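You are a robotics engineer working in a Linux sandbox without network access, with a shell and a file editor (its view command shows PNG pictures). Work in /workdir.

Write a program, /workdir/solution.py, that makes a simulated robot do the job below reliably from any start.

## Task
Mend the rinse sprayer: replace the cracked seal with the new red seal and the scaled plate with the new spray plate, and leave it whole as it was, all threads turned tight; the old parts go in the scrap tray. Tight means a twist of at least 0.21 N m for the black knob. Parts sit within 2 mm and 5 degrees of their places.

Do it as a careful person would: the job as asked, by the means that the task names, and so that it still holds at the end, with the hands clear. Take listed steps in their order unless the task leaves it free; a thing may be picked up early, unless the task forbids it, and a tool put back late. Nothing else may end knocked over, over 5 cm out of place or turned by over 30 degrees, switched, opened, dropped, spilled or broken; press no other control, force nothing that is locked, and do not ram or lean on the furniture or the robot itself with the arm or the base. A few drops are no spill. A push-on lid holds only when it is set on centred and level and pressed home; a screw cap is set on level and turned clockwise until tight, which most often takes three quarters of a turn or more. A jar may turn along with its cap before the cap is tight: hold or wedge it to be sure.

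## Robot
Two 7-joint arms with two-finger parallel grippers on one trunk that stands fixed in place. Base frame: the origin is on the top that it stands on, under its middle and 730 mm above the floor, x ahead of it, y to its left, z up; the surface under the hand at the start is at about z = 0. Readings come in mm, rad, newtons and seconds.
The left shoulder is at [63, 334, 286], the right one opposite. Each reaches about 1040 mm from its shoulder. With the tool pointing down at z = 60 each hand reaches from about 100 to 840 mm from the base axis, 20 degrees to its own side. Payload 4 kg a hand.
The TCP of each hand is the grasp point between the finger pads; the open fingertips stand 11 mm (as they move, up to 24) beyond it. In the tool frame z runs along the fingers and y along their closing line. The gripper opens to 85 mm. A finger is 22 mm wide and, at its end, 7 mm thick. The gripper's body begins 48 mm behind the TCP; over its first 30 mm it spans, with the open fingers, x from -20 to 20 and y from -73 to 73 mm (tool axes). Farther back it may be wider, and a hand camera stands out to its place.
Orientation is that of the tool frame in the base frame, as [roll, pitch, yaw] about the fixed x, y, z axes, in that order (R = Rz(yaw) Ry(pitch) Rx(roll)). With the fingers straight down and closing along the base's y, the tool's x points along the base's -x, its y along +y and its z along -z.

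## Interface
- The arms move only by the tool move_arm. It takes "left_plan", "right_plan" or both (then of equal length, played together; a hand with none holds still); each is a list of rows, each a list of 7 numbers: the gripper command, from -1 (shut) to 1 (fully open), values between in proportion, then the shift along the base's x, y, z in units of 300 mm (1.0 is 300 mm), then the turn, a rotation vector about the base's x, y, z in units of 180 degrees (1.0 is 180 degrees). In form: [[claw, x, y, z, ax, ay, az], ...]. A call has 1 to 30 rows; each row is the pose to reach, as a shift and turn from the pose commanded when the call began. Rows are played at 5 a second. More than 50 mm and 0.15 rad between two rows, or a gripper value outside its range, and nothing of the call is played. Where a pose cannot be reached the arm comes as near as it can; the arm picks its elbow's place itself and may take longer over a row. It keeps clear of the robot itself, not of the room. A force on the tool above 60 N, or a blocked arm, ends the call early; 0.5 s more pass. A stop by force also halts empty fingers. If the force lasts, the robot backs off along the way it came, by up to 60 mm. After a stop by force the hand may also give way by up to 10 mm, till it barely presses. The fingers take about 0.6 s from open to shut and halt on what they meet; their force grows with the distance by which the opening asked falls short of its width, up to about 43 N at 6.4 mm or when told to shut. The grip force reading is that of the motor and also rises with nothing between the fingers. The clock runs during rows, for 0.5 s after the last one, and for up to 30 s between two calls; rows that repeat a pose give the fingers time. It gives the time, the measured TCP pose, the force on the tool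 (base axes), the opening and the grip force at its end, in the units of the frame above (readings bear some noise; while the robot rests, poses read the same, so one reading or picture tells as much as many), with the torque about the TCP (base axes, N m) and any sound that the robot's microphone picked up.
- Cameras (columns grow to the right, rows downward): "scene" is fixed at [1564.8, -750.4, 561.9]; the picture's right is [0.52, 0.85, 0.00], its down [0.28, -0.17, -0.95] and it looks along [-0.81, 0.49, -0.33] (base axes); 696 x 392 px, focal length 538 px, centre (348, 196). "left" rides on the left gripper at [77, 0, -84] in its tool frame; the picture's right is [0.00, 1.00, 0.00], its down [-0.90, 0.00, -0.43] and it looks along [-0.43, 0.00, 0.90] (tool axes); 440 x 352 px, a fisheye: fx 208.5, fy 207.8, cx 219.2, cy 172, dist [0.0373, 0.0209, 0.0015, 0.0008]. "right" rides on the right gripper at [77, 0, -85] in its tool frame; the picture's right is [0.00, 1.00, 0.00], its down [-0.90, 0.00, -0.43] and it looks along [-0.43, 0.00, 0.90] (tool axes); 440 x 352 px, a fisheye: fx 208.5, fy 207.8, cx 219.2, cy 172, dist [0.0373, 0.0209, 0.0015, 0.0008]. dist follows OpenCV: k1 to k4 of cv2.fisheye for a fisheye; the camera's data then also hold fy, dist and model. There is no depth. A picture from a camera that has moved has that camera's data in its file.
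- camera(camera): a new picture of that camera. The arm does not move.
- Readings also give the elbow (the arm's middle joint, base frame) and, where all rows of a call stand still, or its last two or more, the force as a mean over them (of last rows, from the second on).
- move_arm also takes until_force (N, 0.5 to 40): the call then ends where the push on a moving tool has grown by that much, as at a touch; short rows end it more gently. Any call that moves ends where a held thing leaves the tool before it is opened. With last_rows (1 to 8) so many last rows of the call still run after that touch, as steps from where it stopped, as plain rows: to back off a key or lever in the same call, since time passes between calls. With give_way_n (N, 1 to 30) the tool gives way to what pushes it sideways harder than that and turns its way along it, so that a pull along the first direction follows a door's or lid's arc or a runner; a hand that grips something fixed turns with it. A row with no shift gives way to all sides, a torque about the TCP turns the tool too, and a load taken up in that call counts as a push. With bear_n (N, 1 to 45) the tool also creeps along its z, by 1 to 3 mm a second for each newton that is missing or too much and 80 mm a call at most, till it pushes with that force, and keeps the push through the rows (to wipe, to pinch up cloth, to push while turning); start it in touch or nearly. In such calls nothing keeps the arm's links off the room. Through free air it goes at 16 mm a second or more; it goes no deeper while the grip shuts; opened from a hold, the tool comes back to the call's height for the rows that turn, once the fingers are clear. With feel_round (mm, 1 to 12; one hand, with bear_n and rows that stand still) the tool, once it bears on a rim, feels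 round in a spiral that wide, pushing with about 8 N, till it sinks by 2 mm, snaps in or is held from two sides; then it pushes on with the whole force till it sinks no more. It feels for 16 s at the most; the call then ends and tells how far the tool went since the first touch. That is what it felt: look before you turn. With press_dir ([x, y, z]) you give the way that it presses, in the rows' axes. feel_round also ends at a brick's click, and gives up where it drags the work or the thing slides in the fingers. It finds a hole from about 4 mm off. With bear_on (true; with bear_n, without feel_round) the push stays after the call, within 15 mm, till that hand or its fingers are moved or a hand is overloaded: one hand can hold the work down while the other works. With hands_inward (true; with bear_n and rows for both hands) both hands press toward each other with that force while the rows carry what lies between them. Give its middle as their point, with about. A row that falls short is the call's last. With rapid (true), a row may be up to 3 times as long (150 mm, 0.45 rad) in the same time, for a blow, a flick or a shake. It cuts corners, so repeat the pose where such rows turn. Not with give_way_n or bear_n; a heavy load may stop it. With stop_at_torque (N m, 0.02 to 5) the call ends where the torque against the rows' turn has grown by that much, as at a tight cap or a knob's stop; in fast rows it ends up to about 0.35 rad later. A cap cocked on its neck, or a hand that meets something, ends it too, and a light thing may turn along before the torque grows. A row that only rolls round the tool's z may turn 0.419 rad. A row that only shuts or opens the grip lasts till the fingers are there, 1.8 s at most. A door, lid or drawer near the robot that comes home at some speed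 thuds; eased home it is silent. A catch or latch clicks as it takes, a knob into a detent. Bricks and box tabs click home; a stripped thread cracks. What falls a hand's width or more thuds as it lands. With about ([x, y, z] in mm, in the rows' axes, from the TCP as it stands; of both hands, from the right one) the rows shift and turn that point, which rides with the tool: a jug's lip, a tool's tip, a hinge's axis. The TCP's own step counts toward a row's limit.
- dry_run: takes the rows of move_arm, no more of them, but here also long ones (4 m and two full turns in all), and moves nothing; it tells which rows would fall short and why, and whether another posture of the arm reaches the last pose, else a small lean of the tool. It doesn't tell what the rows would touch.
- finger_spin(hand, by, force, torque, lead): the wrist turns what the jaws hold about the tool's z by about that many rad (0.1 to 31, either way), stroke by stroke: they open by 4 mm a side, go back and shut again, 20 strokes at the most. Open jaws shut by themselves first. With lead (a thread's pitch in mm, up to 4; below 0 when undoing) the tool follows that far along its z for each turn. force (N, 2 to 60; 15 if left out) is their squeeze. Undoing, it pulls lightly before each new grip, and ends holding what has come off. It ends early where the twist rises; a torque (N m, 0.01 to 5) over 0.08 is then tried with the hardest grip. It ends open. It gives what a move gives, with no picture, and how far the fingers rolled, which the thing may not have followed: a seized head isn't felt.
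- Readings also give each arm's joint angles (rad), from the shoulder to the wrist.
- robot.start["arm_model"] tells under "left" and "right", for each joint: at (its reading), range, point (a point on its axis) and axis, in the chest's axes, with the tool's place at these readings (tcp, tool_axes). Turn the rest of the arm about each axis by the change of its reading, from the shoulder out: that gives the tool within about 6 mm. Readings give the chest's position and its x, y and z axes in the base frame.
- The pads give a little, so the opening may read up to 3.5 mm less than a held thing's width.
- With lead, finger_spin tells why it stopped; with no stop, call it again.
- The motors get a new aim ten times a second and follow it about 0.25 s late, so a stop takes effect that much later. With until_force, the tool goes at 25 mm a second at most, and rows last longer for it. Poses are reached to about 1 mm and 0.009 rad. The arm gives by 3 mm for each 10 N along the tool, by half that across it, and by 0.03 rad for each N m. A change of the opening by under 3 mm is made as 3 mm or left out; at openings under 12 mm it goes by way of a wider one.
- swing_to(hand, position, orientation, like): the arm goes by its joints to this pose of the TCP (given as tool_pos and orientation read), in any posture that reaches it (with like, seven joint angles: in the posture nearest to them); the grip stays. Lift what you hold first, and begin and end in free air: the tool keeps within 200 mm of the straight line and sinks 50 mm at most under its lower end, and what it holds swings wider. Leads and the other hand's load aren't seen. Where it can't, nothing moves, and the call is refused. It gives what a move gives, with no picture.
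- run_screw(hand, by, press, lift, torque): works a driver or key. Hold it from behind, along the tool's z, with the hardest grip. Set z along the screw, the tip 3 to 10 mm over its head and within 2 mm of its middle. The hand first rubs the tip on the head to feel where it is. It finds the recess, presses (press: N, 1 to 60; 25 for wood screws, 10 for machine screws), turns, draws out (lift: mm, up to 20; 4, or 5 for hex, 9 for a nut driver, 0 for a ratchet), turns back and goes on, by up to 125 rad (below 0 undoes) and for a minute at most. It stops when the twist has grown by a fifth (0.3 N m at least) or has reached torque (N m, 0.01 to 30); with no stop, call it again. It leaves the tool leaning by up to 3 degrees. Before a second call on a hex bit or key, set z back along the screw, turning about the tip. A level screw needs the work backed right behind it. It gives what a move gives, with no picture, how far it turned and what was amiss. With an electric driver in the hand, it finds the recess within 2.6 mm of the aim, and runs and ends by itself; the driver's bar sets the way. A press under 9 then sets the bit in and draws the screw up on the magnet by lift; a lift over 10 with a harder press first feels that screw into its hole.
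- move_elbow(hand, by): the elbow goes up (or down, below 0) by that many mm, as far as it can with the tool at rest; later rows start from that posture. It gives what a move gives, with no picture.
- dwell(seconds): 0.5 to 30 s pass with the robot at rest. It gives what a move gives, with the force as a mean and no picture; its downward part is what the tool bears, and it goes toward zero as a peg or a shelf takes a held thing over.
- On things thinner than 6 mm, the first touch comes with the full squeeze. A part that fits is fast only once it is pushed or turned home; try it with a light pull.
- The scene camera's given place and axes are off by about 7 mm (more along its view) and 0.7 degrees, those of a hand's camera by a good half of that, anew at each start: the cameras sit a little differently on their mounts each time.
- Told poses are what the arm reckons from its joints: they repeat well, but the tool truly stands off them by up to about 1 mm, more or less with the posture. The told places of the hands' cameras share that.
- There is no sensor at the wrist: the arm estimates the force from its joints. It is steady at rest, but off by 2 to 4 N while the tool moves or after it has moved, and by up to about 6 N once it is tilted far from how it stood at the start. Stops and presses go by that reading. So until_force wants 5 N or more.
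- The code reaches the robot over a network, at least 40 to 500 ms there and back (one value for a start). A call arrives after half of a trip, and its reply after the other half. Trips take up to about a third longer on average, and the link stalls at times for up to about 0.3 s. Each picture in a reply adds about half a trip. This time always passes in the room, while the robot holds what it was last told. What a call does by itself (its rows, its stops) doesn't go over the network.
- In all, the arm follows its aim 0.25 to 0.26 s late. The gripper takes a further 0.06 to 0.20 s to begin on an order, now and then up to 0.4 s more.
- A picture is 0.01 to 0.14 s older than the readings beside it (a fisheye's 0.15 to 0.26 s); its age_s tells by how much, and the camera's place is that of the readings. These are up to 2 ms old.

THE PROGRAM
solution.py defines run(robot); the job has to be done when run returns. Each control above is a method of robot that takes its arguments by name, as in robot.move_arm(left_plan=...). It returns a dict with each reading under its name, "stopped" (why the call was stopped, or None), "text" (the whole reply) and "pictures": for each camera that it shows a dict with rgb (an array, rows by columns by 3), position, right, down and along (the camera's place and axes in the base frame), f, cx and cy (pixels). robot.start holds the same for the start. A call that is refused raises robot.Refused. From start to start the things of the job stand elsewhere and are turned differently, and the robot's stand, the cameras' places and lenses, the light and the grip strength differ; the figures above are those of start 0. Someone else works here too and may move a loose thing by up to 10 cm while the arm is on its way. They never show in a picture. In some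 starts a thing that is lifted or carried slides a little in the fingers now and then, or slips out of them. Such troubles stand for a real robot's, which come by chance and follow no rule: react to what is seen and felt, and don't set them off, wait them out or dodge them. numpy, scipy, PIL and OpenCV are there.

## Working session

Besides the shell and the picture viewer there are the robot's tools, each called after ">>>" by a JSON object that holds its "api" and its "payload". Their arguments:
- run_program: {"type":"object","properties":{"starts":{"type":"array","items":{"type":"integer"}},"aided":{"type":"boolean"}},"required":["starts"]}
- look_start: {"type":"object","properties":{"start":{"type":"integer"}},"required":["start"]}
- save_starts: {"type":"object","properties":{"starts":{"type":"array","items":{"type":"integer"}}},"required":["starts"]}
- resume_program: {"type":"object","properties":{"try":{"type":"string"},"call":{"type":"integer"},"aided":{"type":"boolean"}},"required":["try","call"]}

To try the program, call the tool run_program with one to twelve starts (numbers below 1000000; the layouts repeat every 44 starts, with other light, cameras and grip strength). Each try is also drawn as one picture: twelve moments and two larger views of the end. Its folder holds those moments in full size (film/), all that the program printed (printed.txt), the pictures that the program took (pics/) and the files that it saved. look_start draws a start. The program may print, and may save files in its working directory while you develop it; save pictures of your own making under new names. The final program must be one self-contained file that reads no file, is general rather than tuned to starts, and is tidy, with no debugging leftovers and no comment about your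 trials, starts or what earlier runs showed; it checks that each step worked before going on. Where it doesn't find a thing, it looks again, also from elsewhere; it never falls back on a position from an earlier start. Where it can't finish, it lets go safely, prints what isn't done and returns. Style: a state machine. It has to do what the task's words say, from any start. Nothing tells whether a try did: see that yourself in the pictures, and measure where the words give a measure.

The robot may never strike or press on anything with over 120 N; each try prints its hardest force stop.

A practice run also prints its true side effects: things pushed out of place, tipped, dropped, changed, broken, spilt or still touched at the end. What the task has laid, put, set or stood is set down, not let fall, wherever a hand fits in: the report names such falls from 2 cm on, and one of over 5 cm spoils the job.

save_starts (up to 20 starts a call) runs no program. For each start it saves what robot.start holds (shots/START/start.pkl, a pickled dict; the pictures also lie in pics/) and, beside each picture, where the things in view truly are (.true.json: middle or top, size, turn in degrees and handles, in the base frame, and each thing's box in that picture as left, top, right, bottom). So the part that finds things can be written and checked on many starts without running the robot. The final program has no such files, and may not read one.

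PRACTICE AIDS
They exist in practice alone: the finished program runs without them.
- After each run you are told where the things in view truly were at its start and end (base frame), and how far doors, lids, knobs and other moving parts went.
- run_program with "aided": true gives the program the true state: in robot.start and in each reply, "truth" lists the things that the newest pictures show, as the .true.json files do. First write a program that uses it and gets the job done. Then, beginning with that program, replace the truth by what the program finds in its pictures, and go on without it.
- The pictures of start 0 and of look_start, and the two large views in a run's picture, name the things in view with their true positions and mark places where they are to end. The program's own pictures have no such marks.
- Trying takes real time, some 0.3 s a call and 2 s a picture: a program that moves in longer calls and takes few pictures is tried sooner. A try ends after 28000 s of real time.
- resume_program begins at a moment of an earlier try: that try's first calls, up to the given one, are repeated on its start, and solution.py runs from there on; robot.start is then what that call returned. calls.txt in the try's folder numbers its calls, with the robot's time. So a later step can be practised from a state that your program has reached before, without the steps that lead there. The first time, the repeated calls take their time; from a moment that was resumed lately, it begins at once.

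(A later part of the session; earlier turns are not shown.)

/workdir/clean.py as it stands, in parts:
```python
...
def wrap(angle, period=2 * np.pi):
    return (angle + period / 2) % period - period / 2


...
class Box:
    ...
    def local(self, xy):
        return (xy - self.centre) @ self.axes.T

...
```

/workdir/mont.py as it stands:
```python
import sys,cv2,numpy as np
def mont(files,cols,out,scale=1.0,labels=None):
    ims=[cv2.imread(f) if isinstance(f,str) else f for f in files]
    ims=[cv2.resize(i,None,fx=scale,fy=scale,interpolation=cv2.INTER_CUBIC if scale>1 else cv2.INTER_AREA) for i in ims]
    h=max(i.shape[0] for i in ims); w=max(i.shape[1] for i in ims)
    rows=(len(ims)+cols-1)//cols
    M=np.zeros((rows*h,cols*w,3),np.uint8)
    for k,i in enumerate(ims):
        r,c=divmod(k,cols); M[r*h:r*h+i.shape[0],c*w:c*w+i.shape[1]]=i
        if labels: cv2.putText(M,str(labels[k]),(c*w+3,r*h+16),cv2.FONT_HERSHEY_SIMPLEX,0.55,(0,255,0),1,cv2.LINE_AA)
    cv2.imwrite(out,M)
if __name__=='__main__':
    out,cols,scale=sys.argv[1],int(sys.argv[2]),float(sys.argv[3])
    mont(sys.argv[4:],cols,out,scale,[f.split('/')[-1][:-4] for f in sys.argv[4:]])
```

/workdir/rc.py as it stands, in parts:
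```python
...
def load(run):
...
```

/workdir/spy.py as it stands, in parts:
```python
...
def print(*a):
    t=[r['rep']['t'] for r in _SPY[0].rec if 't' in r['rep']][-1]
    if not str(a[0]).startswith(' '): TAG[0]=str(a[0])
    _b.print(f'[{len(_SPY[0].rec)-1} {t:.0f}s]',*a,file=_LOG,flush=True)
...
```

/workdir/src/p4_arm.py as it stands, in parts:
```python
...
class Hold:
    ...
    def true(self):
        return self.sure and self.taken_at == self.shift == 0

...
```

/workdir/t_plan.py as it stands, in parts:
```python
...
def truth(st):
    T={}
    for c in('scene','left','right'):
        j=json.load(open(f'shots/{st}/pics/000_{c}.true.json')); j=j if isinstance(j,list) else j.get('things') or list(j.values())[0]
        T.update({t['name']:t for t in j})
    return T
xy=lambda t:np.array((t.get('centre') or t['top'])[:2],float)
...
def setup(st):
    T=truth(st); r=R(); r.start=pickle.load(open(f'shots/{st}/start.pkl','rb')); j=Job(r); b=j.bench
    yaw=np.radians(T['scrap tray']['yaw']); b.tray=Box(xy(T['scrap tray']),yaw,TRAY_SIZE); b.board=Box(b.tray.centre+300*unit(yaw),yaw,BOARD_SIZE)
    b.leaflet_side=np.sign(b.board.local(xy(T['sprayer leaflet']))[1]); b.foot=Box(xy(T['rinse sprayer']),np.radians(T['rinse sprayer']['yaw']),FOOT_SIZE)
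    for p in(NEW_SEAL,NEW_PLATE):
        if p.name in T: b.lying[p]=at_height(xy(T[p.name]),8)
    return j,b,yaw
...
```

```bash
cd /workdir && cat src/p5_job.py | tail -n +331
```

```text
            bench.find_tray(views[-1], bench.tray.centre, 130)
        middle, lie = fit_lie(views, part, near, lambda xy: bench.level(part, xy))
        if self.misses > 4 and self.steps[0][0] is State.SCRAP and bench.in_tray(part):
            self.unsure.discard(part)
            return
        if not lie or self.misses > 4:
            bench.ruled_out.append(near[:2])
            self.lose(part, near)
            raise Trouble(f"the {part.name} is not where it seemed to be")
        centre = bench.lying[part] = middle - (part.middle + 3 * np.sin(lie.tilt)) * UP
        lies_free = (bench.room(centre, BOARD_TOP, part) > part.radius + 15 and abs(arm.distance(centre) - 475) < 190
                     and bench.board.outside(centre[:2]) < -part.radius)
        if lie is not UPRIGHT or not lies_free:
            self.lie = lie
            return
        centre[2] = BOARD_TOP
        if part.hub and abs(self.touch(part, centre) - part.hub) > 3.5:
            self.lie = UPSIDE_DOWN
        else:
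            self.unsure.discard(part)
        arm.rise()

    def drag(self, part):
        """Draws a part that the fingers don't get round towards more room, with their tips on its face."""
        bench, arm, centre = self.bench, self.arm, self.bench.lying[part]
        lie, self.lie = self.lie, None
        self.misses += 1
        ways = at_height(unit(np.radians(range(0, 360, 10))), 0)
        paths = at_height(centre[:2], 0) + np.arange(5, 50, 5)[:, None, None] * ways
        room = bench.room(paths, bench.level(part, centre[:2]), part)
        way = ways[np.minimum(room, 20 - bench.board.outside(paths[..., :2])).sum(0).argmax()]
        self.touch(part, centre + np.mean(part.face) * np.cos(lie.tilt) * way * (part is not KNOB))
        arm.play([replace(arm.aim, place=arm.aim.place + far * way) for far in range(0, 36, 3)],
                 bear_n=6, press_dir=[0, 0, -1])
        bench.lying[part] = centre + 30 * way
        arm.rise()

    def fetch(self, part):
        """Picks up a loose part."""
        bench, scrapping = self.bench, self.steps[0][0] is State.SCRAP
        lie, self.lie = self.lie, None
        grip, spokes = RING_ACROSS if part is RING and lie else part.grip, None
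        if lie:
            arm = self.arm
        else:
            arm = self.take_arm(bench.lying[part], (bench.tray if scrapping else bench.foot).centre)
            view = self.look_at_part(part)
            spokes = spoke_yaw(view, bench.lying[part]) if part is RING else None
        centre = bench.lying[part]
        self.misses += 1
        hold, pose = plan_taking(bench, arm, part, centre, grip, lie or UPRIGHT, spokes)
        arm.opening = grip.opening
        arm.go_over(pose)
        arm.move(pose.raised(35))
        if arm.feel(pose, force=7, pace=2.5) and not (lie and arm.pose.place[2] < pose.place[2] + 7):
            raise Trouble(f"the fingers met something above the {part.name}")
        if not lie:
            places = grid(centre, 60, 2)
            score = circles(arm.look(), places, centre[2] + part.height, part.radius)
            if score[norm(places - centre[:2]) < 4.5].max() < max(0.85 * score.max(), 0.4):
                raise Trouble(f"the {part.name} is not between the fingers")
        arm.close_on(replace(hold, sure=part not in self.unsure))
        self.misses = 0
        del bench.lying[part]
        arm.rise()
        arm.check_hold()

    def set_aside(self, part):
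        """Sets the held part down on a patch of the board that is seen to be bare, and sees it lie there."""
        places, costs = self.bench.patches(part)
        costs += 0.01 * self.arm.distance(places) + np.maximum(np.abs(self.arm.distance(places) - 475) - 165, 0)
        view = self.arm.look_down(places[costs.argmin()], SAFE + 25)
        patch = grid((0, 0), part.radius + 18, 5).reshape(-1, 2)
        patch = patch[norm(patch) < part.radius + 18]
        bare = (view.sample(view.board, places[:, None] + patch, BOARD_TOP) > 0).mean(1) > 0.98
        if not bare.any():
            raise Trouble("no bare patch of the board is seen")
        self.set_down(at_height(places[bare], BOARD_TOP), costs[bare])
        if part not in self.unsure:
            self.look_at_part(part)

    def scrap(self, part):
        """Sets an old part down in the tray, and sees it there."""
        bench = self.bench
        if self.arm.hold:
            view = self.look_at_tray()
            if part is OLD_SEAL:
                bench.find_part(view, OLD_PLATE, bench.tray.centre, 110)
            slots = grid((0, 0), 54, 6).reshape(-1, 2)
            places = bench.tray.world(slots)
            room = bench.room(at_height(places, TRAY_FLOOR), TRAY_FLOOR, part) - part.radius
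            free = (room > 4) & (bench.tray.outside(places) < 0)
            costs = 2 * np.maximum(10 - room, 0)
            if part is OLD_PLATE:
                costs -= np.abs(slots) @ (0.4, 0.9)  # a corner, which leaves room for the seal
            self.set_down(at_height(places[free], TRAY_FLOOR), costs[free])
            self.unsure.discard(part)
        self.look_in_tray(part)

    def fit(self, part):
        """Lowers the held part over the stud, on to its seat or, the knob, on to its thread."""
        bench, arm = self.bench, self.arm
        view = self.look_at_sprayer()
        askew = 0.0
        if part is RING:
            held = arm.pose.place + arm.hold.offset @ arm.pose.axes - part.middle * UP
            askew = wrap(self.spokes(view, held) + bench.foot.yaw + QUARTER / 2 - arm.pose.heading, QUARTER)
        seated = self.pose_at_seat(part, RING_LEAD - askew)
        arm.go_over(seated)
        arm.move(seated.raised(STUD_TOP + 8 - part.seat - THREAD * (part is KNOB)))
        arm.check_hold()
        for _ in range(3):
            arm.feel(arm.aim.raised(seated.place[2] - 5 - arm.aim.place[2]), force=6, pace=1.5)
            if arm.pose.place[2] < seated.place[2] + 5:
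                break
            arm.play([arm.aim] * 3, bear_n=6 if part is RING else 10, feel_round=3 if part is RING else 4)
        if arm.pose.place[2] > seated.place[2] + 5:
            self.unsure.add(part)
            arm.hold.sure = False
            raise Trouble(f"the {part.name} does not go on the stud")
        arm.check_hold()
        if part in (NEW_SEAL, NEW_PLATE):
            arm.feel(arm.aim.raised(-8), force=12, pace=1)
        self.on_stud.add(part)
        if part is KNOB:
            arm.hold = None
            return
        arm.let_go()
        view = self.look_at_stud(part)
        if part is RING and abs(self.spokes(view, bench.seat(part))) > np.radians(3):
            raise Trouble("the ring's spokes are not square with the foot")

    def tighten(self, knob):
        """Screws the knob down until it takes the twist and turns no further."""
        arm = self.arm
        if arm.opening != knob.grip.squeeze:
            self.look_at_sprayer()
            self.reach_round(knob, self.pose_at_seat(knob))
        for _ in range(10):
            travel = self.turn_knob(1, torque=TIGHT)
            if travel < 0.1 and "torque" in (arm.reply["stopped"] or ""):
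                if self.knob_gap < 1.7:
                    return
                break
        self.steps.insert(0, (State.FIT, knob))
        raise Trouble("the knob does not come tight on its seat")

    def inspect(self, _):
        """Sees that the sprayer is whole and the old parts are still in the tray."""
        bench = self.bench
        view = self.look_at_sprayer()
        if not view.shows(KNOB, bench.seat(KNOB)) or abs(self.spokes(view, bench.seat(RING))) > np.radians(4.2):
            self.steps[:0] = [(State.SET_ASIDE, KNOB), (State.FIT, RING), (State.FIT, KNOB), (State.TIGHTEN, KNOB)]
            raise Trouble("the knob or the ring is out of place")
        for part in (OLD_PLATE, OLD_SEAL):
            try:
                self.look_in_tray(part)
            except Trouble:
                self.steps.insert(0, (State.SCRAP, part))
                raise


def run(robot):
    Job(robot).run()
```

```bash
cd /workdir && cat rj.py && python3 rj.py 018_start185 355 372 | cut -c1-230 | head -40; python3 rj.py 018_start208 230 242 | cut -c1-230 | head -20
```

```text
from rr import *
run=sys.argv[1]; rec=R(run)
for i in range(int(sys.argv[2]),int(sys.argv[3])+1):
    r=rec[i]; rep=r['rep']; h=side(r)
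    if h+'_tool_pos' not in rep: continue
    from scipy.spatial.transform import Rotation
    M=Rotation.from_euler('xyz',rep[h+'_orientation']).as_matrix(); x,y,z=M.T
    ex=[f"{k}:{v}" for k,v in rep.items() if 'reach' in k or 'short' in k or 'itself' in k]
    T=''.join(f" |{[int(c) for c in t['centre']]}t{t['tilt']}" for t in rep.get('truth') or [] if 'centre' in t and any(n in t['name'] for n in sys.argv[4:]))
    print(f"{i} {r['name'][:4]} {h[0]} p{[round(c) for c in rep[h+'_tool_pos']]} h{np.arctan2(y[0],-y[1]):.2f} l{np.arctan2(x[2],-z[2]):.2f} q{[round(q,1) for q in rep[h+'_joint angles']]} e{[round(c) for c in rep[h+'_elbow']]} w{rep[h+'_grip_width']:.0f}{T} {(rep['stopped'] or '')[15:95]} {' '.join(ex)[:110]}".replace(', ',','))
355 move l p[415,24,79] h-0.71 l0.00 q[0.7,0.7,-0.1,1.7,0.1,0.7,-0.1] e[265,177,620] w0  
356 move l p[415,24,205] h-0.71 l0.00 q[0.7,0.5,-0.1,1.6,0.0,1.1,-0.0] e[214,217,661] w0  
357 move l p[420,21,205] h-0.55 l-0.62 q[0.6,1.0,-0.0,0.8,-0.0,2.0,-0.1] e[340,125,525] w72  
358 move l p[420,21,69] h-0.56 l-0.62 q[0.7,1.1,-0.0,1.0,-0.0,1.7,-0.1] e[364,106,472] w72  
359 move l p[421,21,34] h-0.56 l-0.62 q[0.7,1.2,-0.0,1.0,-0.0,1.6,-0.1] e[371,100,452] w72  
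360 move l p[422,20,36] h-0.56 l-0.62 q[0.7,1.2,-0.0,1.0,-0.0,1.6,-0.1] e[371,100,453] w46  
361 move l p[420,21,69] h-0.56 l-0.62 q[0.6,1.1,-0.0,1.0,-0.0,1.7,-0.1] e[364,106,472] w46  
362 move l p[420,21,230] h-0.56 l-0.62 q[0.6,1.0,-0.1,0.8,-0.0,2.0,-0.1] e[337,128,530] w46  
363 move l p[355,76,230] h-0.71 l0.00 q[0.6,0.3,-0.1,1.8,0.0,1.1,-0.0] e[157,267,690] w46  
365 move l p[355,76,230] h-0.71 l-0.00 q[0.6,0.3,-0.1,1.8,0.0,1.1,-0.0] e[157,267,690] w46  
366 move l p[384,28,230] h1.33 l-0.00 q[1.0,0.4,0.3,1.6,-0.1,1.1,-2.0] e[156,200,674] w46  
367 move l p[385,29,230] h1.34 l1.40 q[1.4,1.2,0.5,1.0,0.5,2.0,-2.2] e[142,-54,437] w46  
368 move l p[382,23,124] h1.33 l1.38 q[1.4,1.4,0.5,0.9,0.4,1.9,-2.4] e[150,-73,367] w46 8 (left hand): the arm was blocked (upper arm on something outside); the command 
369 move l p[383,22,158] h1.33 l1.37 q[1.4,1.3,0.5,1.0,0.4,2.0,-2.3] e[147,-68,392] w46  
370 move l p[382,23,230] h1.33 l1.38 q[1.4,1.2,0.5,1.0,0.5,2.0,-2.2] e[137,-55,438] w46  
371 move l p[382,22,400] h1.33 l1.38 q[1.6,1.3,1.5,0.8,0.1,2.1,-1.5] e[74,-72,410] w45  
372 swin l p[300,430,400] h0.40 l0.00 q[-0.3,-0.1,0.1,1.7,0.0,1.6,-0.0] e[5,318,703] w45  
230 move l p[464,175,69] h-0.52 l-0.62 q[0.3,1.0,-0.2,1.2,0.2,1.6,-0.0] e[401,220,506] w45  
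231 move l p[464,175,230] h-0.52 l-0.62 q[0.3,0.8,-0.2,1.0,0.2,1.9,0.0] e[357,233,568] w45  
232 move l p[386,206,230] h-0.37 l-0.00 q[0.2,0.2,-0.2,1.9,0.0,1.0,-0.0] e[141,321,699] w45  
234 move l p[386,206,230] h-0.37 l-0.00 q[0.2,0.2,-0.2,1.9,0.0,1.0,-0.0] e[141,321,699] w45  
235 move l p[422,177,229] h-2.33 l0.00 q[-0.1,0.3,-0.6,1.8,0.2,1.1,1.7] e[197,345,683] w45  
236 move l p[422,178,230] h-2.34 l1.40 q[-0.5,1.2,-0.7,1.3,-0.4,1.7,2.2] e[398,515,456] w45  
237 move l p[422,177,69] h-2.34 l1.40 q[-0.4,1.5,-0.7,1.2,-0.3,1.6,2.4] e[437,510,339] w45  
238 move l p[422,177,50] h-2.34 l1.40 q[-0.4,1.5,-0.6,1.2,-0.2,1.6,2.4] e[439,508,324] w45  
239 move l p[422,177,45] h-2.34 l1.39 q[-0.4,1.5,-0.6,1.2,-0.2,1.6,2.4] e[439,508,322] w45 8 (left hand): the force on the tool changed by as much as was asked; the comman 
240 move l p[422,177,46] h-2.33 l1.40 q[-0.4,1.5,-0.6,1.2,-0.2,1.6,2.4] e[439,509,322] w66  
241 move l p[422,178,46] h-2.33 l1.40 q[-0.4,1.5,-0.6,1.2,-0.2,1.6,2.4] e[439,510,321] w85  
242 move l p[421,177,80] h-2.33 l1.40 q[-0.4,1.4,-0.7,1.2,-0.3,1.6,2.4] e[434,514,347] w85  
```

```bash
cd /workdir && cat dr.py && python3 dr.py 018 | cut -c1-260 | head -70; cat h_drop.py
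```

```text
import sys,glob,re
AB={'search':'S','examine':'E','fetch':'F','set aside':'A','scrap':'C','fit':'T','lift off':'L','unscrew':'U','drag':'D'}
def short(t):
    for a,b in (('not in the fingers','slip'),('no room or reach','ROOM'),('is not seen','UNSEEN'),('seemed','NOFIT'),('not found','NOTFOUND'),('met something above','MET'),('did not close','NOCLOSE'),('not between','NOTBETW'),('in the way','INWAY'),('no bare','NOBARE'),('falls short','SHORT'),('was stopped','STOPPED'),('not in the tray','NOTTRAY')):
        if a in t: return b
    return t[:30]
for f in sorted(glob.glob(f'runs/{sys.argv[1]}_*/log.txt')):
    cur=None; out=[]
    for l in open(f):
        m=re.match(r'\[(\d+) (\d+)s\] (.*)',l)
        if not m: continue
        i,t,x=int(m[1]),int(m[2]),m[3]
        if 'DROP' in x:
            d=re.search(r'DROP (\w+) (.*)',x); cur=[f"{f.split('start')[1][:3]}@{i} {part[:4] if part[:2]!='bl' else part.split()[-1]} {d[1]} {d[2].replace(', ',',').replace(' tilt ',' t')}:"]; first=True
        elif 'RESULT' in x and cur:
            r=re.search(r'RESULT (\w+).*tilt (\d+)',x); ok=r and r[1]=='ok' and (int(r[2])<8 or part[:2] in('sc','cr'))
            cur.append('=> '+('ok' if ok else 'BAD '+x[x.index('['):] if r else 'BAD'))
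            if not ok or len(sys.argv)>2: print(*cur)
            else: out.append(cur[0].split(' ',1)[1].split(' [')[0]+cur[0][cur[0].index(']')+1:-1]+f'/{len(cur)-2}')
            cur=None
        elif x.startswith('  '):
            if cur and not first: cur[-1]+='!'+short(x.strip())
            elif not cur and 'ABORT' not in x: out.append(f'({i} {short(x.strip())})')
            first=False
        else:
            part=x.split(': ')[-1]
            if cur: cur.append(AB.get(x.split(':')[0],x)+(str(i) if x.startswith('exam') else ''))
    if cur: print(*cur,'=> unfinished')
    print('   ok:',', '.join(out))
176@593 spra foot [547,-132,27] t33: S E598 F A  ABORT time => unfinished
   ok: spra foot t180/17, ring stud t0/7, knob any t0/4, scal tray t180/4, ring any t0/4, knob foot t180/10
177@355 knob any [775,361,22] t90: S E360 F A!slip S E387!NOFIT S E403!SHORT E409!SHORT E415!SHORT E421!SHORT E427!SHORT E433!SHORT E439!SHORT E445!SHORT E451!SHORT => BAD [250, 780, -716] tilt 90
   ok: spra any t0/10, ring foot t0/7, knob any t0/4, scal tray t161/4, spra any t0/4, (497 slip), (524 RESULT ok spray plate n=8 [455), ring any t19/7, crac tray t0/4
179@176 knob foot [616,94,21] t180: S E183 F A!slip S E217 F A!slip S E249 F A E282 F A!slip S => BAD [634, 201, 21] tilt 0
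179@428 ring any [657,468,38] t90: S E443!NOFIT S E463 F!ROOM E471 D E486 F!ROOM E494 D E509 F!ROOM E517!NOFIT S!NOTFOUND S => BAD [614, 490, 6] tilt 0
179@569 spra any [378,41,14] t0: S E576 F  ABORT time => unfinished
   ok: spra any t0/7, ring any t0/4, scal tray t29/4
181@212 knob foot [291,247,13] t59: S E235 F!ROOM E243 D!ROOM E251 F!ROOM E261 D!ROOM E269 F!ROOM E279!NOFIT S E309!NOFIT S!NOTFOUND S!NOTFOUND => BAD [291, 247, 13] tilt 59
181@568 ring stud [404,106,14] t180: S E577 F  ABORT time => unfinished
   ok: ring stud t154/11, spra any t0/4, scal tray t180/4, spra any t0/7
183@555 ring stud [449,42,30] t143: S E562 F A E587  ABORT time => unfinished
   ok: spra any t26/7, knob any t180/10, ring any t0/7, scal tray t180/4, knob foot t149/14
185@313 ring foot [549,277,14] t180: S E320 F A E341 F A!STOPPED A!STOPPED A!slip S E390 F A!STOPPED A!slip S E445!NOFIT => BAD [509, 572, 14] tilt 0
185@518 knob any [522,426,21] t180: S E525 F  ABORT time => unfinished
   ok: (54 slip), spra any t0/4, (148 slip), (175 RESULT ok spray plate n=8 [489), (178 slip), (205 RESULT ok spray plate n=12 [53), knob any t0/7, scal tray t180/4
186@109 ring stud [2112,1711,-700] t91: S E128!NOFIT S!NOTFOUND S E168!NOFIT S!NOTFOUND S!NOTFOUND S E216!SHORT E222!SHORT E228!SHORT E234!SHORT E240!SHORT E246!SHORT E252!SHORT E258!SHORT => BAD [2108, 1715, -700] tilt 81
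186@577 spra foot [518,288,27] t33: S E582 F  ABORT time => unfinished
   ok: (56 slip), spra foot t0/7, knob foot t90/7, scal tray t0/4, knob any t180/10
187@464 spra foot [599,-78,14] t180: S E469 F A E504!NOFIT S E524!NOFIT S E554 F!NOCLOSE  ABORT too many troubles => unfinished
   ok: ring stud t159/14, spra foot t0/10, knob any t90/7, scal tray t180/4
192@512 knob any [419,334,21] t180: S E517 F  ABORT time => unfinished
   ok: ring foot t180/17, knob foot t180/13, spra foot t34/7, scal tray t180/4
200@355 ring any [1376,-675,-699] t64: S E372!NOFIT S!NOTFOUND S E412!NOFIT S!NOTFOUND S!NOTFOUND S!NOTFOUND S!NOTFOUND S!NOTFOUND S!NOTFOUND S!NOTFOUND S!NOTFOUND S E566!NOFIT S!NOTFOUND => BAD [1688, -1434, -700] tilt 90
200@602 scal tray [305,-172,37] t90: S!NOTFOUND S!NOTFOUND S E647!NOFIT S!NOTFOUND S!NOTFOUND S E693!NOFIT S!NOTFOUND S!NOTFOUND S!NOTFOUND S!NOTFOUND S E777!NOFIT  ABORT too many troubles => unfinished
   ok: spra any t39/17, knob foot t90/10
205@492 knob any [517,149,21] t180: S E499 F A E530 F A!slip S E559 F A!slip S E590 F  ABORT time => unfinished
   ok: (91 slip), (154 slip), (187 slip), (220 slip), (239 slip), (326 slip), spra any t0/4, ring any t20/7
208@478 knob any [578,82,21] t180: S E483 F A E516 F  ABORT time => unfinished
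   ok: spra foot t23/7, ring any t180/10, knob any t180/10, scal tray t45/7

# ---- development harness: lets parts go at awkward places and has the job recover them
MAXT=(60,1450)
_Job=Job
class Job(_Job):
    def __init__(s,robot):
        super().__init__(robot)
        s.rng=np.random.default_rng(int(robot.start['pictures']['scene']['rgb'].sum())%100003)
        tests=[(State.FIT,RING),(State.FIT,KNOB),(State.FIT,NEW_PLATE)]
        s.steps=list(STEPS[:4])
        for k in range(4):
            s.steps+=[tests[i] for i in s.rng.permutation(3)]
            if k==0: s.steps+=[(State.SCRAP,OLD_PLATE)]
            if k==1: s.steps+=[(State.SCRAP,OLD_SEAL),(State.FIT,NEW_SEAL)]
        s.dropped=False; s.n=0
    def tr(s,part):
        for r in _SPY[0].rec[::-1]:
            for t in r['rep'].get('truth') or []:
                if t['name']==part.name and 'centre' in t: return f"{[int(c) for c in t['centre']]} tilt {t['tilt']}"
    def next_state(s,step,part):
        s.n+=s.dropped
        if s.n>16 and not s.arm.hold:
            print(f"  RESULT FAIL {part.name} {s.tr(part)}"); s.dropped=False; s.n=0; s.misses=0
            s.steps=[x for x in s.steps if x[1] is not part]
            raise_next[0]=1
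        if _SPY[0].rec[-1]['rep'].get('t',0)>MAXT[1]: raise SystemExit('time')
        return super().next_state(step,part)
    def run(s):
        for _ in range(400):
            if not s.steps: break
            step,part=s.steps[0]; raise_next[0]=0
            state=s.next_state(step,part)
            if raise_next[0]: s.lie=None; continue
            print(describe(state,part))
            try:
                getattr(s,state.name.lower())(part)
                if state is step: s.steps.pop(0)
            except (Trouble,s.robot.Refused) as t:
                print(f"  {t}"); s.recover()
                if s.misses>1: s.unsure.add(part)
    def drop(s,part,kind):
        b,arm,rng=s.bench,s.arm,s.rng
        for _ in range(2000):
            xy=b.board.world(rng.uniform([-380,-115],[380,115]))
            ok={'foot':-25<b.foot.outside(xy)<25 and norm(xy-b.foot.centre)>45,'stud':norm(xy-b.foot.centre)<35,'tray':abs(b.tray.outside(xy))<22,'any':b.tray.outside(xy)>0}[kind]
            if ok and 330<arm.distance(xy)<780: break
        pose=Pose(at_height(xy,205),arm.azimuth(xy)+rng.uniform(-1.2,1.2),rng.uniform(-0.3,0.68))
        pose=replace(pose,place=pose.place-at_height((arm.hold.offset@pose.axes)[:2],0))
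        arm.go_over(pose)
        arm.opening=min(part.grip.opening+12,85); end=replace(arm.aim,place=arm.aim.place+at_height(30*unit(rng.uniform(0,7)),0))
        arm.play([arm.aim.towards(end,k) for k in (.2,.5,.8,1,1)]); arm.set_fingers(part.grip.squeeze); s.dropped=True; s.n=0
        print(f"  DROP {kind} {s.tr(part)}")
        arm.check_hold()
    def fit(s,part):
        if not s.dropped: s.drop(part,s.rng.choice(['foot','any','any','stud' if part is RING else 'foot']))
        print(f"  RESULT ok {part.name} n={s.n} {s.tr(part)}"); (super().fit if part is NEW_SEAL else s.set_aside)(part); s.dropped=False; s.n=0
    def scrap(s,part):
        if not s.dropped and s.arm.hold: s.drop(part,'tray')
        super().scrap(part); print(f"  RESULT ok {part.name} n={s.n} {s.tr(part)}"); s.dropped=False; s.n=0
raise_next=[0]
```

```bash
cd /workdir && python3 - <<'E'
import json,glob,numpy as np
for n in range(44):
    T={}
    for f in glob.glob(f'shots/{n}/**/*.true.json',recursive=True):
        d=json.load(open(f))
        for t in (d if isinstance(d,list) else d.get('things',[])): T[t['name']]=t
    if n==0: print({k:{a:b for a,b in v.items() if a!='box'} for k,v in T.items() if 'leaf' in k or 'board' in k or 'mat' in k}, list(T))
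    L=[v for k,v in T.items() if 'leaf' in k]; B=[v for k,v in T.items() if 'board' in k or 'mat' in k]
    if L:
        l=L[0]; print(n, [int(c) for c in l.get('centre',l.get('top'))], l.get('turn',l.get('yaw')), end=' | ')
        if n%3==2: print()
E
```

```text
{'sprayer leaflet': {'name': 'sprayer leaflet', 'centre': [576.0, 146.0, 133.0], 'size': [420.0, 193.0, 265.0], 'yaw': 16.0, 'tilt': 0, 'foot_top_z': [0.0, 265.0]}} ['rinse sprayer', 'red seal', 'spray plate', 'blue guard ring', 'black knob', 'cracked seal', 'scaled plate', 'scrap tray', 'sprayer leaflet']
0 [576, 146, 133] 16.0 | 1 [525, -133, 133] 171.0 | 2 [177, -16, 133] 91.0 | 
3 [283, 299, 133] 44.0 | 4 [325, 342, 133] 48.0 | 5 [182, 15, 133] 93.0 | 
6 [516, -131, 133] 174.0 | 7 [180, -22, 133] 90.0 | 8 [187, 63, 133] 92.0 | 
9 [202, 45, 133] 90.0 | 10 [534, -138, 133] -173.0 | 11 [184, 34, 133] 93.0 | 
12 [192, 27, 133] 90.0 | 13 [505, -136, 133] 170.0 | 14 [579, -130, 133] 175.0 | 
15 [662, 122, 133] -2.0 | 16 [556, -138, 133] -176.0 | 17 [492, -130, 133] 172.0 | 
18 [165, -8, 133] 87.0 | 19 [181, 13, 133] 96.0 | 20 [206, 33, 133] 90.0 | 
21 [185, -1, 133] 87.0 | 22 [201, 11, 133] 89.0 | 23 [187, 18, 133] 93.0 | 
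24 [609, 138, 133] 13.0 | 25 [181, -3, 133] 87.0 | 26 [173, -25, 133] 87.0 | 
27 [659, -123, 133] 173.0 | 28 [178, -29, 133] 92.0 | 29 [233, 263, 133] 43.0 | 
30 [620, -137, 133] 172.0 | 31 [183, -46, 133] 94.0 | 32 [237, 259, 133] 50.0 | 
33 [536, 133, 133] 8.0 | 34 [176, -21, 133] 85.0 | 35 [177, 20, 133] 86.0 | 
36 [594, -127, 133] 171.0 | 37 [271, 296, 133] 46.0 | 38 [574, -144, 133] 169.0 | 
39 [629, 132, 133] -4.0 | 40 [175, 3, 133] 93.0 | 41 [189, 13, 133] 87.0 | 
42 [509, -138, 133] 174.0 | 43 [472, -99, 133] 180.0 | 
```

```bash
cd /workdir && ls runs/018_start185 runs/018_start185/film | head -30; cat t_plan.py | head -50
```

```text
runs/018_start185:
calls.txt
film
film.png
log.txt
pics
printed.txt
rec.pkl
solution.py

runs/018_start185/film:
00_0s.png
01_30s.png
02_59s.png
03_93s.png
04_314s.png
05_395s.png
06_489s.png
07_610s.png
08_751s.png
09_984s.png
10_1218s.png
11_1477s.png
import pickle,json,time
exec(open('clean.py').read())
np.set_printoptions(precision=0,suppress=True,linewidth=200)
def truth(st):
    T={}
    for c in('scene','left','right'):
        j=json.load(open(f'shots/{st}/pics/000_{c}.true.json')); j=j if isinstance(j,list) else j.get('things') or list(j.values())[0]
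        T.update({t['name']:t for t in j})
    return T
xy=lambda t:np.array((t.get('centre') or t['top'])[:2],float)
class R: pass
def setup(st):
    T=truth(st); r=R(); r.start=pickle.load(open(f'shots/{st}/start.pkl','rb')); j=Job(r); b=j.bench
    yaw=np.radians(T['scrap tray']['yaw']); b.tray=Box(xy(T['scrap tray']),yaw,TRAY_SIZE); b.board=Box(b.tray.centre+300*unit(yaw),yaw,BOARD_SIZE)
    b.leaflet_side=np.sign(b.board.local(xy(T['sprayer leaflet']))[1]); b.foot=Box(xy(T['rinse sprayer']),np.radians(T['rinse sprayer']['yaw']),FOOT_SIZE)
    for p in(NEW_SEAL,NEW_PLATE):
        if p.name in T: b.lying[p]=at_height(xy(T[p.name]),8)
    return j,b,yaw
if __name__=='__main__':
  for st in range(44):
    j,b,yaw=setup(st)
    o=[st,round(np.degrees(yaw))]; t0=time.time()
    def sd(centres,costs):
        part=j.arm.hold.part
        pose,c=plan_resting(b,j.arm,centres,costs); b.lying[part]=c; j.arm.hold=None
        o.append(f"{part.name.split()[-1][:2]}:{j.arm.side[0]}{j.arm.distance(c):.0f}/{norm(c[:2]-(b.tray if part in(OLD_PLATE,OLD_SEAL) else b.foot).centre):.0f}/t{pose.heading-j.arm.azimuth(c):.1f}/l{pose.lean}")
    j.set_down=sd; j.look_at_sprayer=j.look_at_tray=lambda:None; j.look_at_part=j.look_in_tray=lambda p:None; b.find_part=lambda *a:True; j.take_arm=lambda *a:None
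    class V:
        board=None
        def sample(s,im,p,z): return np.ones(p.shape[:2])
    for a in j.arms: a.look_down=lambda *k:V()
    try:
        j.arm=j.nearest(b.foot.centre)
        for p in(KNOB,RING): j.arm.hold=Hold(p,p.grip); j.set_aside(p)
        j.arm=j.nearest(b.foot.centre,b.tray.centre)
        for p in(OLD_PLATE,OLD_SEAL): j.arm.hold=Hold(p,p.grip); j.scrap(p)
        for p in(NEW_SEAL,NEW_PLATE,RING,KNOB):
            if p not in b.lying: continue
            a=j.nearest(b.lying[p],b.foot.centre); h,pose=plan_taking(b,a,p,b.lying[p],p.grip,UPRIGHT,0.3 if p is RING else None); c=b.lying.pop(p)
            if pose.lean or abs(pose.heading-a.azimuth(c))>1: o.append(f"{p.name[:3]}:{a.side[0]}{a.distance(c):.0f}/t{pose.heading-a.azimuth(c):.1f}/l{pose.lean}")
    except Trouble as e: o.append(str(e))
    print(*o,'%.1fs'%(time.time()-t0))
```

```bash
cd /workdir && python3 - <<'E'
from t_plan import *
import collections
D=collections.defaultdict(list)
for st in range(44):
    j,b,yaw=setup(st); T=truth(st); l=T['sprayer leaflet']
    loc=b.board.local(xy(l)); D[round(np.degrees(yaw)/45)*45%360].append([loc[0],abs(loc[1]),np.degrees(wrap(np.radians(l['yaw'])-yaw,np.pi)),*b.board.centre])
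for k,v in D.items(): v=np.array(v); print(k,len(v),v.min(0),v.max(0))
E
python3 rr.py pics 2 018_start185:7,8 018_start208:7,8 2>&1 | tail -3; grep -n "camera" runs/018_start185/calls.txt | head -3;  grep -n "camera" runs/018_start208/calls.txt | head -3
```

```text
0 5 [ -99.  317.   -4.  603. -200.] [  59.  346.   16.  635. -195.]
180 13 [-69. 289. -11. 583. 190.] [126. 344.   7. 622. 200.]
90 21 [-107.  287.   -5.  489.  -90.] [108. 331.   7. 500. 127.]
45 5 [-60. 303.  -2. 494.  79.] [ 63. 315.   5. 513.  99.]
5:5 22.1 s camera
7:7 25.5 s camera
9:9 30.9 s camera
6:6 25.4 s camera
8:8 28.9 s camera
10:10 34.1 s camera
```

View /workdir/runs/018_start185/film/05_395s.png

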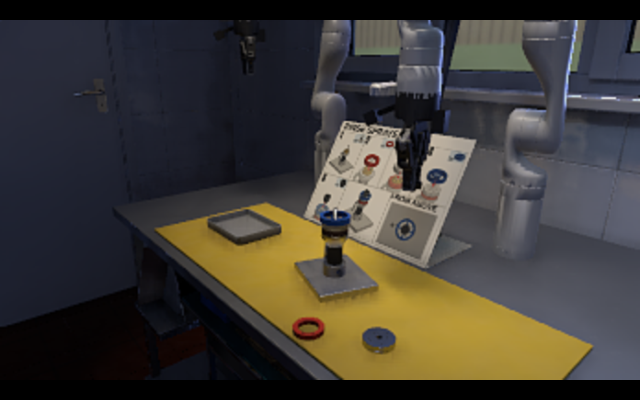

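```bash
cd /workdir && grep -v "^$" runs/018_start205/log.txt | cut -c1-130 | head -70
```

```text
[0 0s] survey
[5 23s] calibrate
[32 74s] unscrew: black knob
[50 319s] set aside: black knob
[62 345s] lift off: blue guard ring
[69 359s] set aside: blue guard ring
[80 379s] fetch: spray plate
[89 394s] fit: spray plate
[91 396s]   the spray plate is not in the fingers
[92 398s] search: spray plate
[98 404s] examine: spray plate
[106 420s] fetch: spray plate
[115 444s] set aside: spray plate
[130 485s] examine: spray plate
[144 517s] fetch: spray plate
[152 536s] set aside: spray plate
[154 541s]   the spray plate is not in the fingers
[155 542s] search: spray plate
[159 546s] examine: spray plate
[173 578s] fetch: spray plate
[181 596s] set aside: spray plate
[187 607s]   the spray plate is not in the fingers
[188 608s] search: spray plate
[192 613s] examine: spray plate
[206 645s] fetch: spray plate
[214 664s] set aside: spray plate
[220 677s]   the spray plate is not in the fingers
[221 678s] search: spray plate
[225 685s] examine: spray plate
[233 699s] fetch: spray plate
[239 715s]   the spray plate is not in the fingers
[241 717s] search: spray plate
[245 722s] examine: spray plate
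[253 737s] fetch: spray plate
[259 754s] set aside: spray plate
[266 768s] examine: spray plate
[282 803s] fetch: spray plate
[290 821s] set aside: spray plate
[305 861s] examine: spray plate
[318 892s] fetch: spray plate
[326 904s]   the spray plate is not in the fingers
[329 908s] search: spray plate
[333 912s] examine: spray plate
[346 942s] fetch: spray plate
[355 956s] fit: spray plate
[360 967s]   DROP any [491, -83, 14] tilt 0
[360 967s]   the spray plate is not in the fingers
[361 968s] search: spray plate
[369 984s] examine: spray plate
[382 1017s] fetch: spray plate
[391 1031s] fit: spray plate
[391 1031s]   RESULT ok spray plate n=4 [490, -83, 187] tilt 0
[402 1049s] fetch: blue guard ring
[413 1070s] fit: blue guard ring
[416 1076s]   DROP any [470, 160, 24] tilt 20
[416 1076s]   the blue guard ring is not in the fingers
[417 1077s] search: blue guard ring
[421 1081s] examine: blue guard ring
[429 1095s] fetch: blue guard ring
[435 1113s] set aside: blue guard ring
[442 1129s] examine: blue guard ring
[458 1163s] fetch: blue guard ring
[467 1177s] fit: blue guard ring
[467 1177s]   RESULT ok blue guard ring n=7 [527, 210, 181] tilt 0
[478 1195s] fetch: black knob
[489 1216s] fit: black knob
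[492 1222s]   DROP any [517, 149, 21] tilt 180
[492 1222s]   the black knob is not in the fingers
[493 1224s] search: black knob
[499 1237s] examine: black knob
```

```bash
cd /workdir && cat rr.py | head -40; python3 rr.py 018_start205 84 92 ring knob plate | cut -c1-250; python3 rr.py 018_start205 148 155 ring knob plate | cut -c1-250
```

```text
import pickle,sys,numpy as np,cv2
from mont import mont
_C={}
def R(run):
    if run not in _C: _C.clear(); _C[run]=pickle.load(open(f'/workdir/runs/{run}/rec.pkl','rb'))
    return _C[run]
def side(r):
    kw=r['kw']; return kw.get('hand') or kw.get('camera') or ('left' if 'left_plan' in kw else 'right')
def line(run,i,names=()):
    r=R(run)[i]; rep=r['rep']; h=side(r); o=f"{i} {r['name'][:6]}"
    if h+'_tool_pos' in rep:
        g=lambda k:rep[h+'_'+k]
        o+=f" {h[0]} n{len(r['kw'].get(h+'_plan',[]))} {''.join(f'{k[:5]}={v} ' for k,v in r['kw'].items() if 'plan' not in k and k not in('hand','position','orientation','like','lead','force'))}t{rep['t']:.0f} p{g('tool_pos')} F{g('wrist_force')} w{g('grip_width')} g{g('gripper_force')} {(rep['stopped'] or '').replace('stopped in row','row')[:60]}"
        if 'fingers rolled' in rep: o+=f" rolled {rep['fingers rolled']}/{rep['strokes']}"
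        if rep.get('heard'): o+=' HEARD '+str(rep['heard'])[:50]
    for t in rep.get('truth') or []:
        if 'centre' in t and any(n in t['name'] for n in names): o+=f" |{t['name'].split()[-1][:4]}{t['centre']} y{t['yaw']} t{t['tilt']}"
    return o.replace(', ',',').replace('.0,',',').replace('.0]',']')
def pics(items,cols=4,scale=1.0,out='v/a.png'):
    ims=[];lab=[]
    for run,i in items:
        rec=R(run)
        while rec[i]['name']!='camera': i-=1
        ims.append(np.ascontiguousarray(list(rec[i]['rep']['pictures'].values())[0]['rgb'][:,:,::-1])); lab.append(f"{run[-4:].lstrip('start')} {i} {rec[i]['tag'][:22]}")
    mont(ims,cols,out,scale,lab)
if __name__=='__main__':
    run=sys.argv[1]
    if run=='pics': pics([(a.split(':')[0],int(i)) for a in sys.argv[3:] for i in a.split(':')[1].split(',')],int(sys.argv[2]))
    else:
        for i in range(int(sys.argv[2]),min(int(sys.argv[3])+1,len(R(run)))): print(line(run,i,sys.argv[4:]))
84 move_a l n6 t385 p[500.4,241,66.5] F[-1.1,-0.1,0.6] w64.7 g0.1  |plat[500,240,14] y59.0 t0 |ring[627,244,14] y36.0 t0 |knob[525,-27,21] y-128.0 t0 |plat[428,73,129] y50.0 t0
85 move_a l n15 until=7 t388 p[500.1,240.5,31] F[-0.2,0.9,1.1] w64.7 g0.0  |plat[500,240,14] y59.0 t0 |ring[627,244,14] y36.0 t0 |knob[525,-27,21] y-128.0 t0 |plat[428,73,129] y50.0 t0
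86 camera |plat[500,240,14] y59.0 t0 |ring[627,244,14] y36.0 t0 |knob[525,-27,21] y-128.0 t0 |plat[428,73,129] y50.0 t0
87 move_a l n2 t390 p[500.2,240.5,31.5] F[-0.2,1.2,1.1] w51.6 g40.1  |plat[500,240,14] y59.0 t0 |ring[627,244,14] y36.0 t0 |knob[525,-27,21] y-128.0 t0 |plat[428,73,129] y50.0 t0
88 move_a l n3 t392 p[500.1,239.9,65.9] F[-0.6,0,-1.1] w51.6 g39.8  |plat[500,240,49] y59.0 t0 |ring[627,244,14] y36.0 t0 |knob[525,-27,21] y-128.0 t0 |plat[428,73,129] y50.0 t0
89 move_a l n8 t394 p[500.2,240.4,205.6] F[-1.6,-0.8,-2.6] w51.6 g39.7  |plat[500,240,188] y58.0 t0 |ring[627,244,14] y36.0 t0 |knob[525,-27,21] y-128.0 t0 |plat[428,73,129] y50.0 t0
90 move_a l n5 t396 p[495,226.9,204.9] F[-1,0.5,0.1] w40.9 g0.0 row 5 (left hand): the held thing left the tool; the command HEARD thud |plat[574,250,34] y-151.0 t89 |ring[627,244,14] y36.0 t0 |knob[525,-27,21] y-128.0 t0 |plat[428,73,129] y50.0 t0
91 move_a l n1 t396 p[495,226.9,204.9] F[-1.3,0.4,0.1] w0.0 g26.9  |plat[549,235,34] y-151.0 t90 |ring[627,244,14] y36.0 t0 |knob[525,-27,21] y-128.0 t0 |plat[428,73,129] y50.0 t0
92 move_a l n2 t398 p[495,226.9,204.9] F[-1.3,0.4,0] w58.3 g0.1  |plat[544,233,34] y-151.0 t90 |ring[627,244,14] y36.0 t0 |knob[525,-27,21] y-128.0 t0 |plat[428,73,129] y50.0 t0
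148 move_a l n6 t526 p[497.1,217.2,68.7] F[-0.6,-0.1,-0.5] w64.4 g0.1  |plat[493,213,14] y-97.0 t180 |ring[627,244,14] y36.0 t0 |knob[525,-27,21] y-128.0 t0 |plat[428,73,129] y50.0 t0
149 move_a l n15 until=7 t530 p[496.9,217.6,33.5] F[-1,-0.3,-0.4] w64.4 g0.0  |plat[493,213,14] y-97.0 t180 |ring[627,244,14] y36.0 t0 |knob[525,-27,21] y-128.0 t0 |plat[428,73,129] y50.0 t0
150 move_a l n2 t532 p[497.1,217.6,33.9] F[-1.2,-0.3,-0.1] w51.3 g40.3  |plat[493,213,14] y-97.0 t180 |ring[627,244,14] y36.0 t0 |knob[525,-27,21] y-128.0 t0 |plat[428,73,129] y50.0 t0
151 move_a l n3 t533 p[497.2,217,68.6] F[-1.3,-0.5,-1.9] w50.8 g40.4  |plat[493,213,49] y-97.0 t180 |ring[627,244,14] y36.0 t0 |knob[525,-27,21] y-128.0 t0 |plat[428,73,129] y50.0 t0
152 move_a l n10 t536 p[497.6,217.5,230.1] F[-1.6,0.1,-2.8] w50.8 g40.2  |plat[494,213,210] y-97.0 t179 |ring[627,244,14] y36.0 t0 |knob[525,-27,21] y-128.0 t0 |plat[428,73,129] y50.0 t0
153 move_a l n8 t538 p[497.2,217.4,230.3] F[0.6,0.2,-2.5] w50.8 g40.4  |plat[502,222,211] y-92.0 t145 |ring[627,244,14] y36.0 t0 |knob[525,-27,21] y-128.0 t0 |plat[428,73,129] y50.0 t0
154 move_a l n13 t541 p[433.5,244.1,230.2] F[-1.3,0,-1.5] w14.8 g3.1 row 13 (left hand): the held thing left the tool; the comman HEARD thud |plat[509,239,14] y175.0 t180 |ring[627,244,14] y36.0 t0 |knob[525,-27,21] y-128.0 t0 |plat[428,73,129] y50.0
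155 move_a l n2 t542 p[433.6,244.3,230] F[-1.3,0,-1.5] w57.7 g0.1  |plat[509,239,14] y175.0 t180 |ring[627,244,14] y36.0 t0 |knob[525,-27,21] y-128.0 t0 |plat[428,73,129] y50.0 t0
```

```bash
cd /workdir && for r in "184 187" "217 220" "237 239" "323 326"; do python3 rj.py 018_start205 $r spray | cut -c1-200 | sed 's/|\[4[23][0-9],7[0-9],[0-9]*\]t0//g'; echo; done; cat slips.py | head -30
```

```text
184 move l p[433,244,230] h-0.23 l0.00 q[0.4,0.3,0.2,1.8,-0.1,1.1,0.1] e[163,294,692] w52  |[440,242,210]t145 |[233,263,133]t0  
186 move l p[433,244,229] h-0.23 l0.00 q[0.4,0.3,0.2,1.8,-0.1,1.1,0.1] e[163,293,692] w52  |[440,242,210]t145 |[233,263,133]t0  
187 move l p[485,245,230] h-1.37 l-0.00 q[0.2,0.4,0.0,1.7,-0.0,1.1,1.2] e[210,303,678] w30  |[522,163,14]t180 |[233,263,133]t0 13 (left hand): the held thing left the tool; the commanded

217 move l p[433,244,230] h-0.23 l0.00 q[0.5,0.3,0.4,1.8,-0.1,1.1,0.1] e[160,279,691] w51  |[439,243,211]t145 |[233,263,133]t0  
219 move l p[433,244,230] h-0.23 l0.00 q[0.5,0.3,0.4,1.8,-0.1,1.1,0.1] e[159,280,692] w51  |[439,243,210]t144 |[233,263,133]t0  
220 move l p[515,244,230] h-2.02 l-0.01 q[0.2,0.4,0.0,1.6,-0.0,1.2,1.8] e[233,300,668] w13  |[485,168,14]t180 |[233,263,133]t0 19 (left hand): the held thing left the tool; the commanded

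237 move l p[485,168,33] h0.58 l0.01 q[0.7,0.8,0.5,1.8,-0.6,0.7,-0.4] e[286,141,586] w51  |[485,168,14]t180 |[233,263,133]t0  
238 move l p[484,168,68] h0.58 l0.00 q[0.7,0.7,0.6,1.8,-0.5,0.8,-0.5] e[267,148,604] w51  |[485,168,49]t180 |[233,263,133]t0  
239 move l p[486,167,150] h0.58 l0.00 q[0.8,0.6,0.7,1.7,-0.4,1.0,-0.6] e[226,170,638] w0  |[484,164,14]t180 |[233,263,133]t0 5 (left hand): the held thing left the tool; the commanded po

323 move l p[523,250,31] h-0.18 l-0.00 q[0.2,0.7,0.0,1.8,-0.0,0.6,0.0] e[342,287,595] w64  |[522,250,14]t0 |[233,263,133]t0  
325 move l p[522,250,31] h-0.17 l-0.00 q[0.2,0.7,0.0,1.8,-0.0,0.6,0.0] e[342,288,595] w52  |[522,250,14]t0 |[233,263,133]t0  
326 move l p[522,251,66] h-0.18 l0.00 q[0.2,0.7,-0.0,1.8,-0.0,0.7,0.0] e[321,292,614] w0  |[524,264,14]t0 |[233,263,133]t0 3 (left hand): the held thing left the tool; the commanded pose

from rr import *
import glob
for f in sorted(glob.glob('runs/0*/rec.pkl')):
    run=f.split('/')[1]
    if run<sys.argv[1]: continue
    rec=R(run)
    for i,r in enumerate(rec):
        rep=r['rep']
        if 'left the tool' in (rep.get('stopped') or ''):
            h=side(r); p=[q['rep'] for q in rec[:i] if h+'_tool_pos' in q['rep']][-1]
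            T0={t['name']:t for t in p.get('truth') or [] if 'centre' in t}
            if not T0: print(run,i,r['tag'][:24],p[h+'_tool_pos'],rep[h+'_tool_pos']); continue
            n=min((n for n in T0 if n.split()[-1] in('seal','plate','ring','knob')),key=lambda n:np.linalg.norm(np.array(T0[n]['centre'])-p[h+'_tool_pos']+[0,0,17]))
            t=[t for q in rec[i+1:i+25] for t in q['rep'].get('truth') or [] if t['name']==n][:1]
            print(run[1:3],run[9:],i,r['tag'][:9],n,'z',round(p[h+'_tool_pos'][2]),round(rep[h+'_tool_pos'][2]),'g',p[h+'_gripper_force'],*[(x['centre'],x['tilt']) for x in t],'off',*[round(float(np.hypot(*(np.array(x['centre'])-rep[h+'_tool_pos'])[:2]))) for x in t])
```

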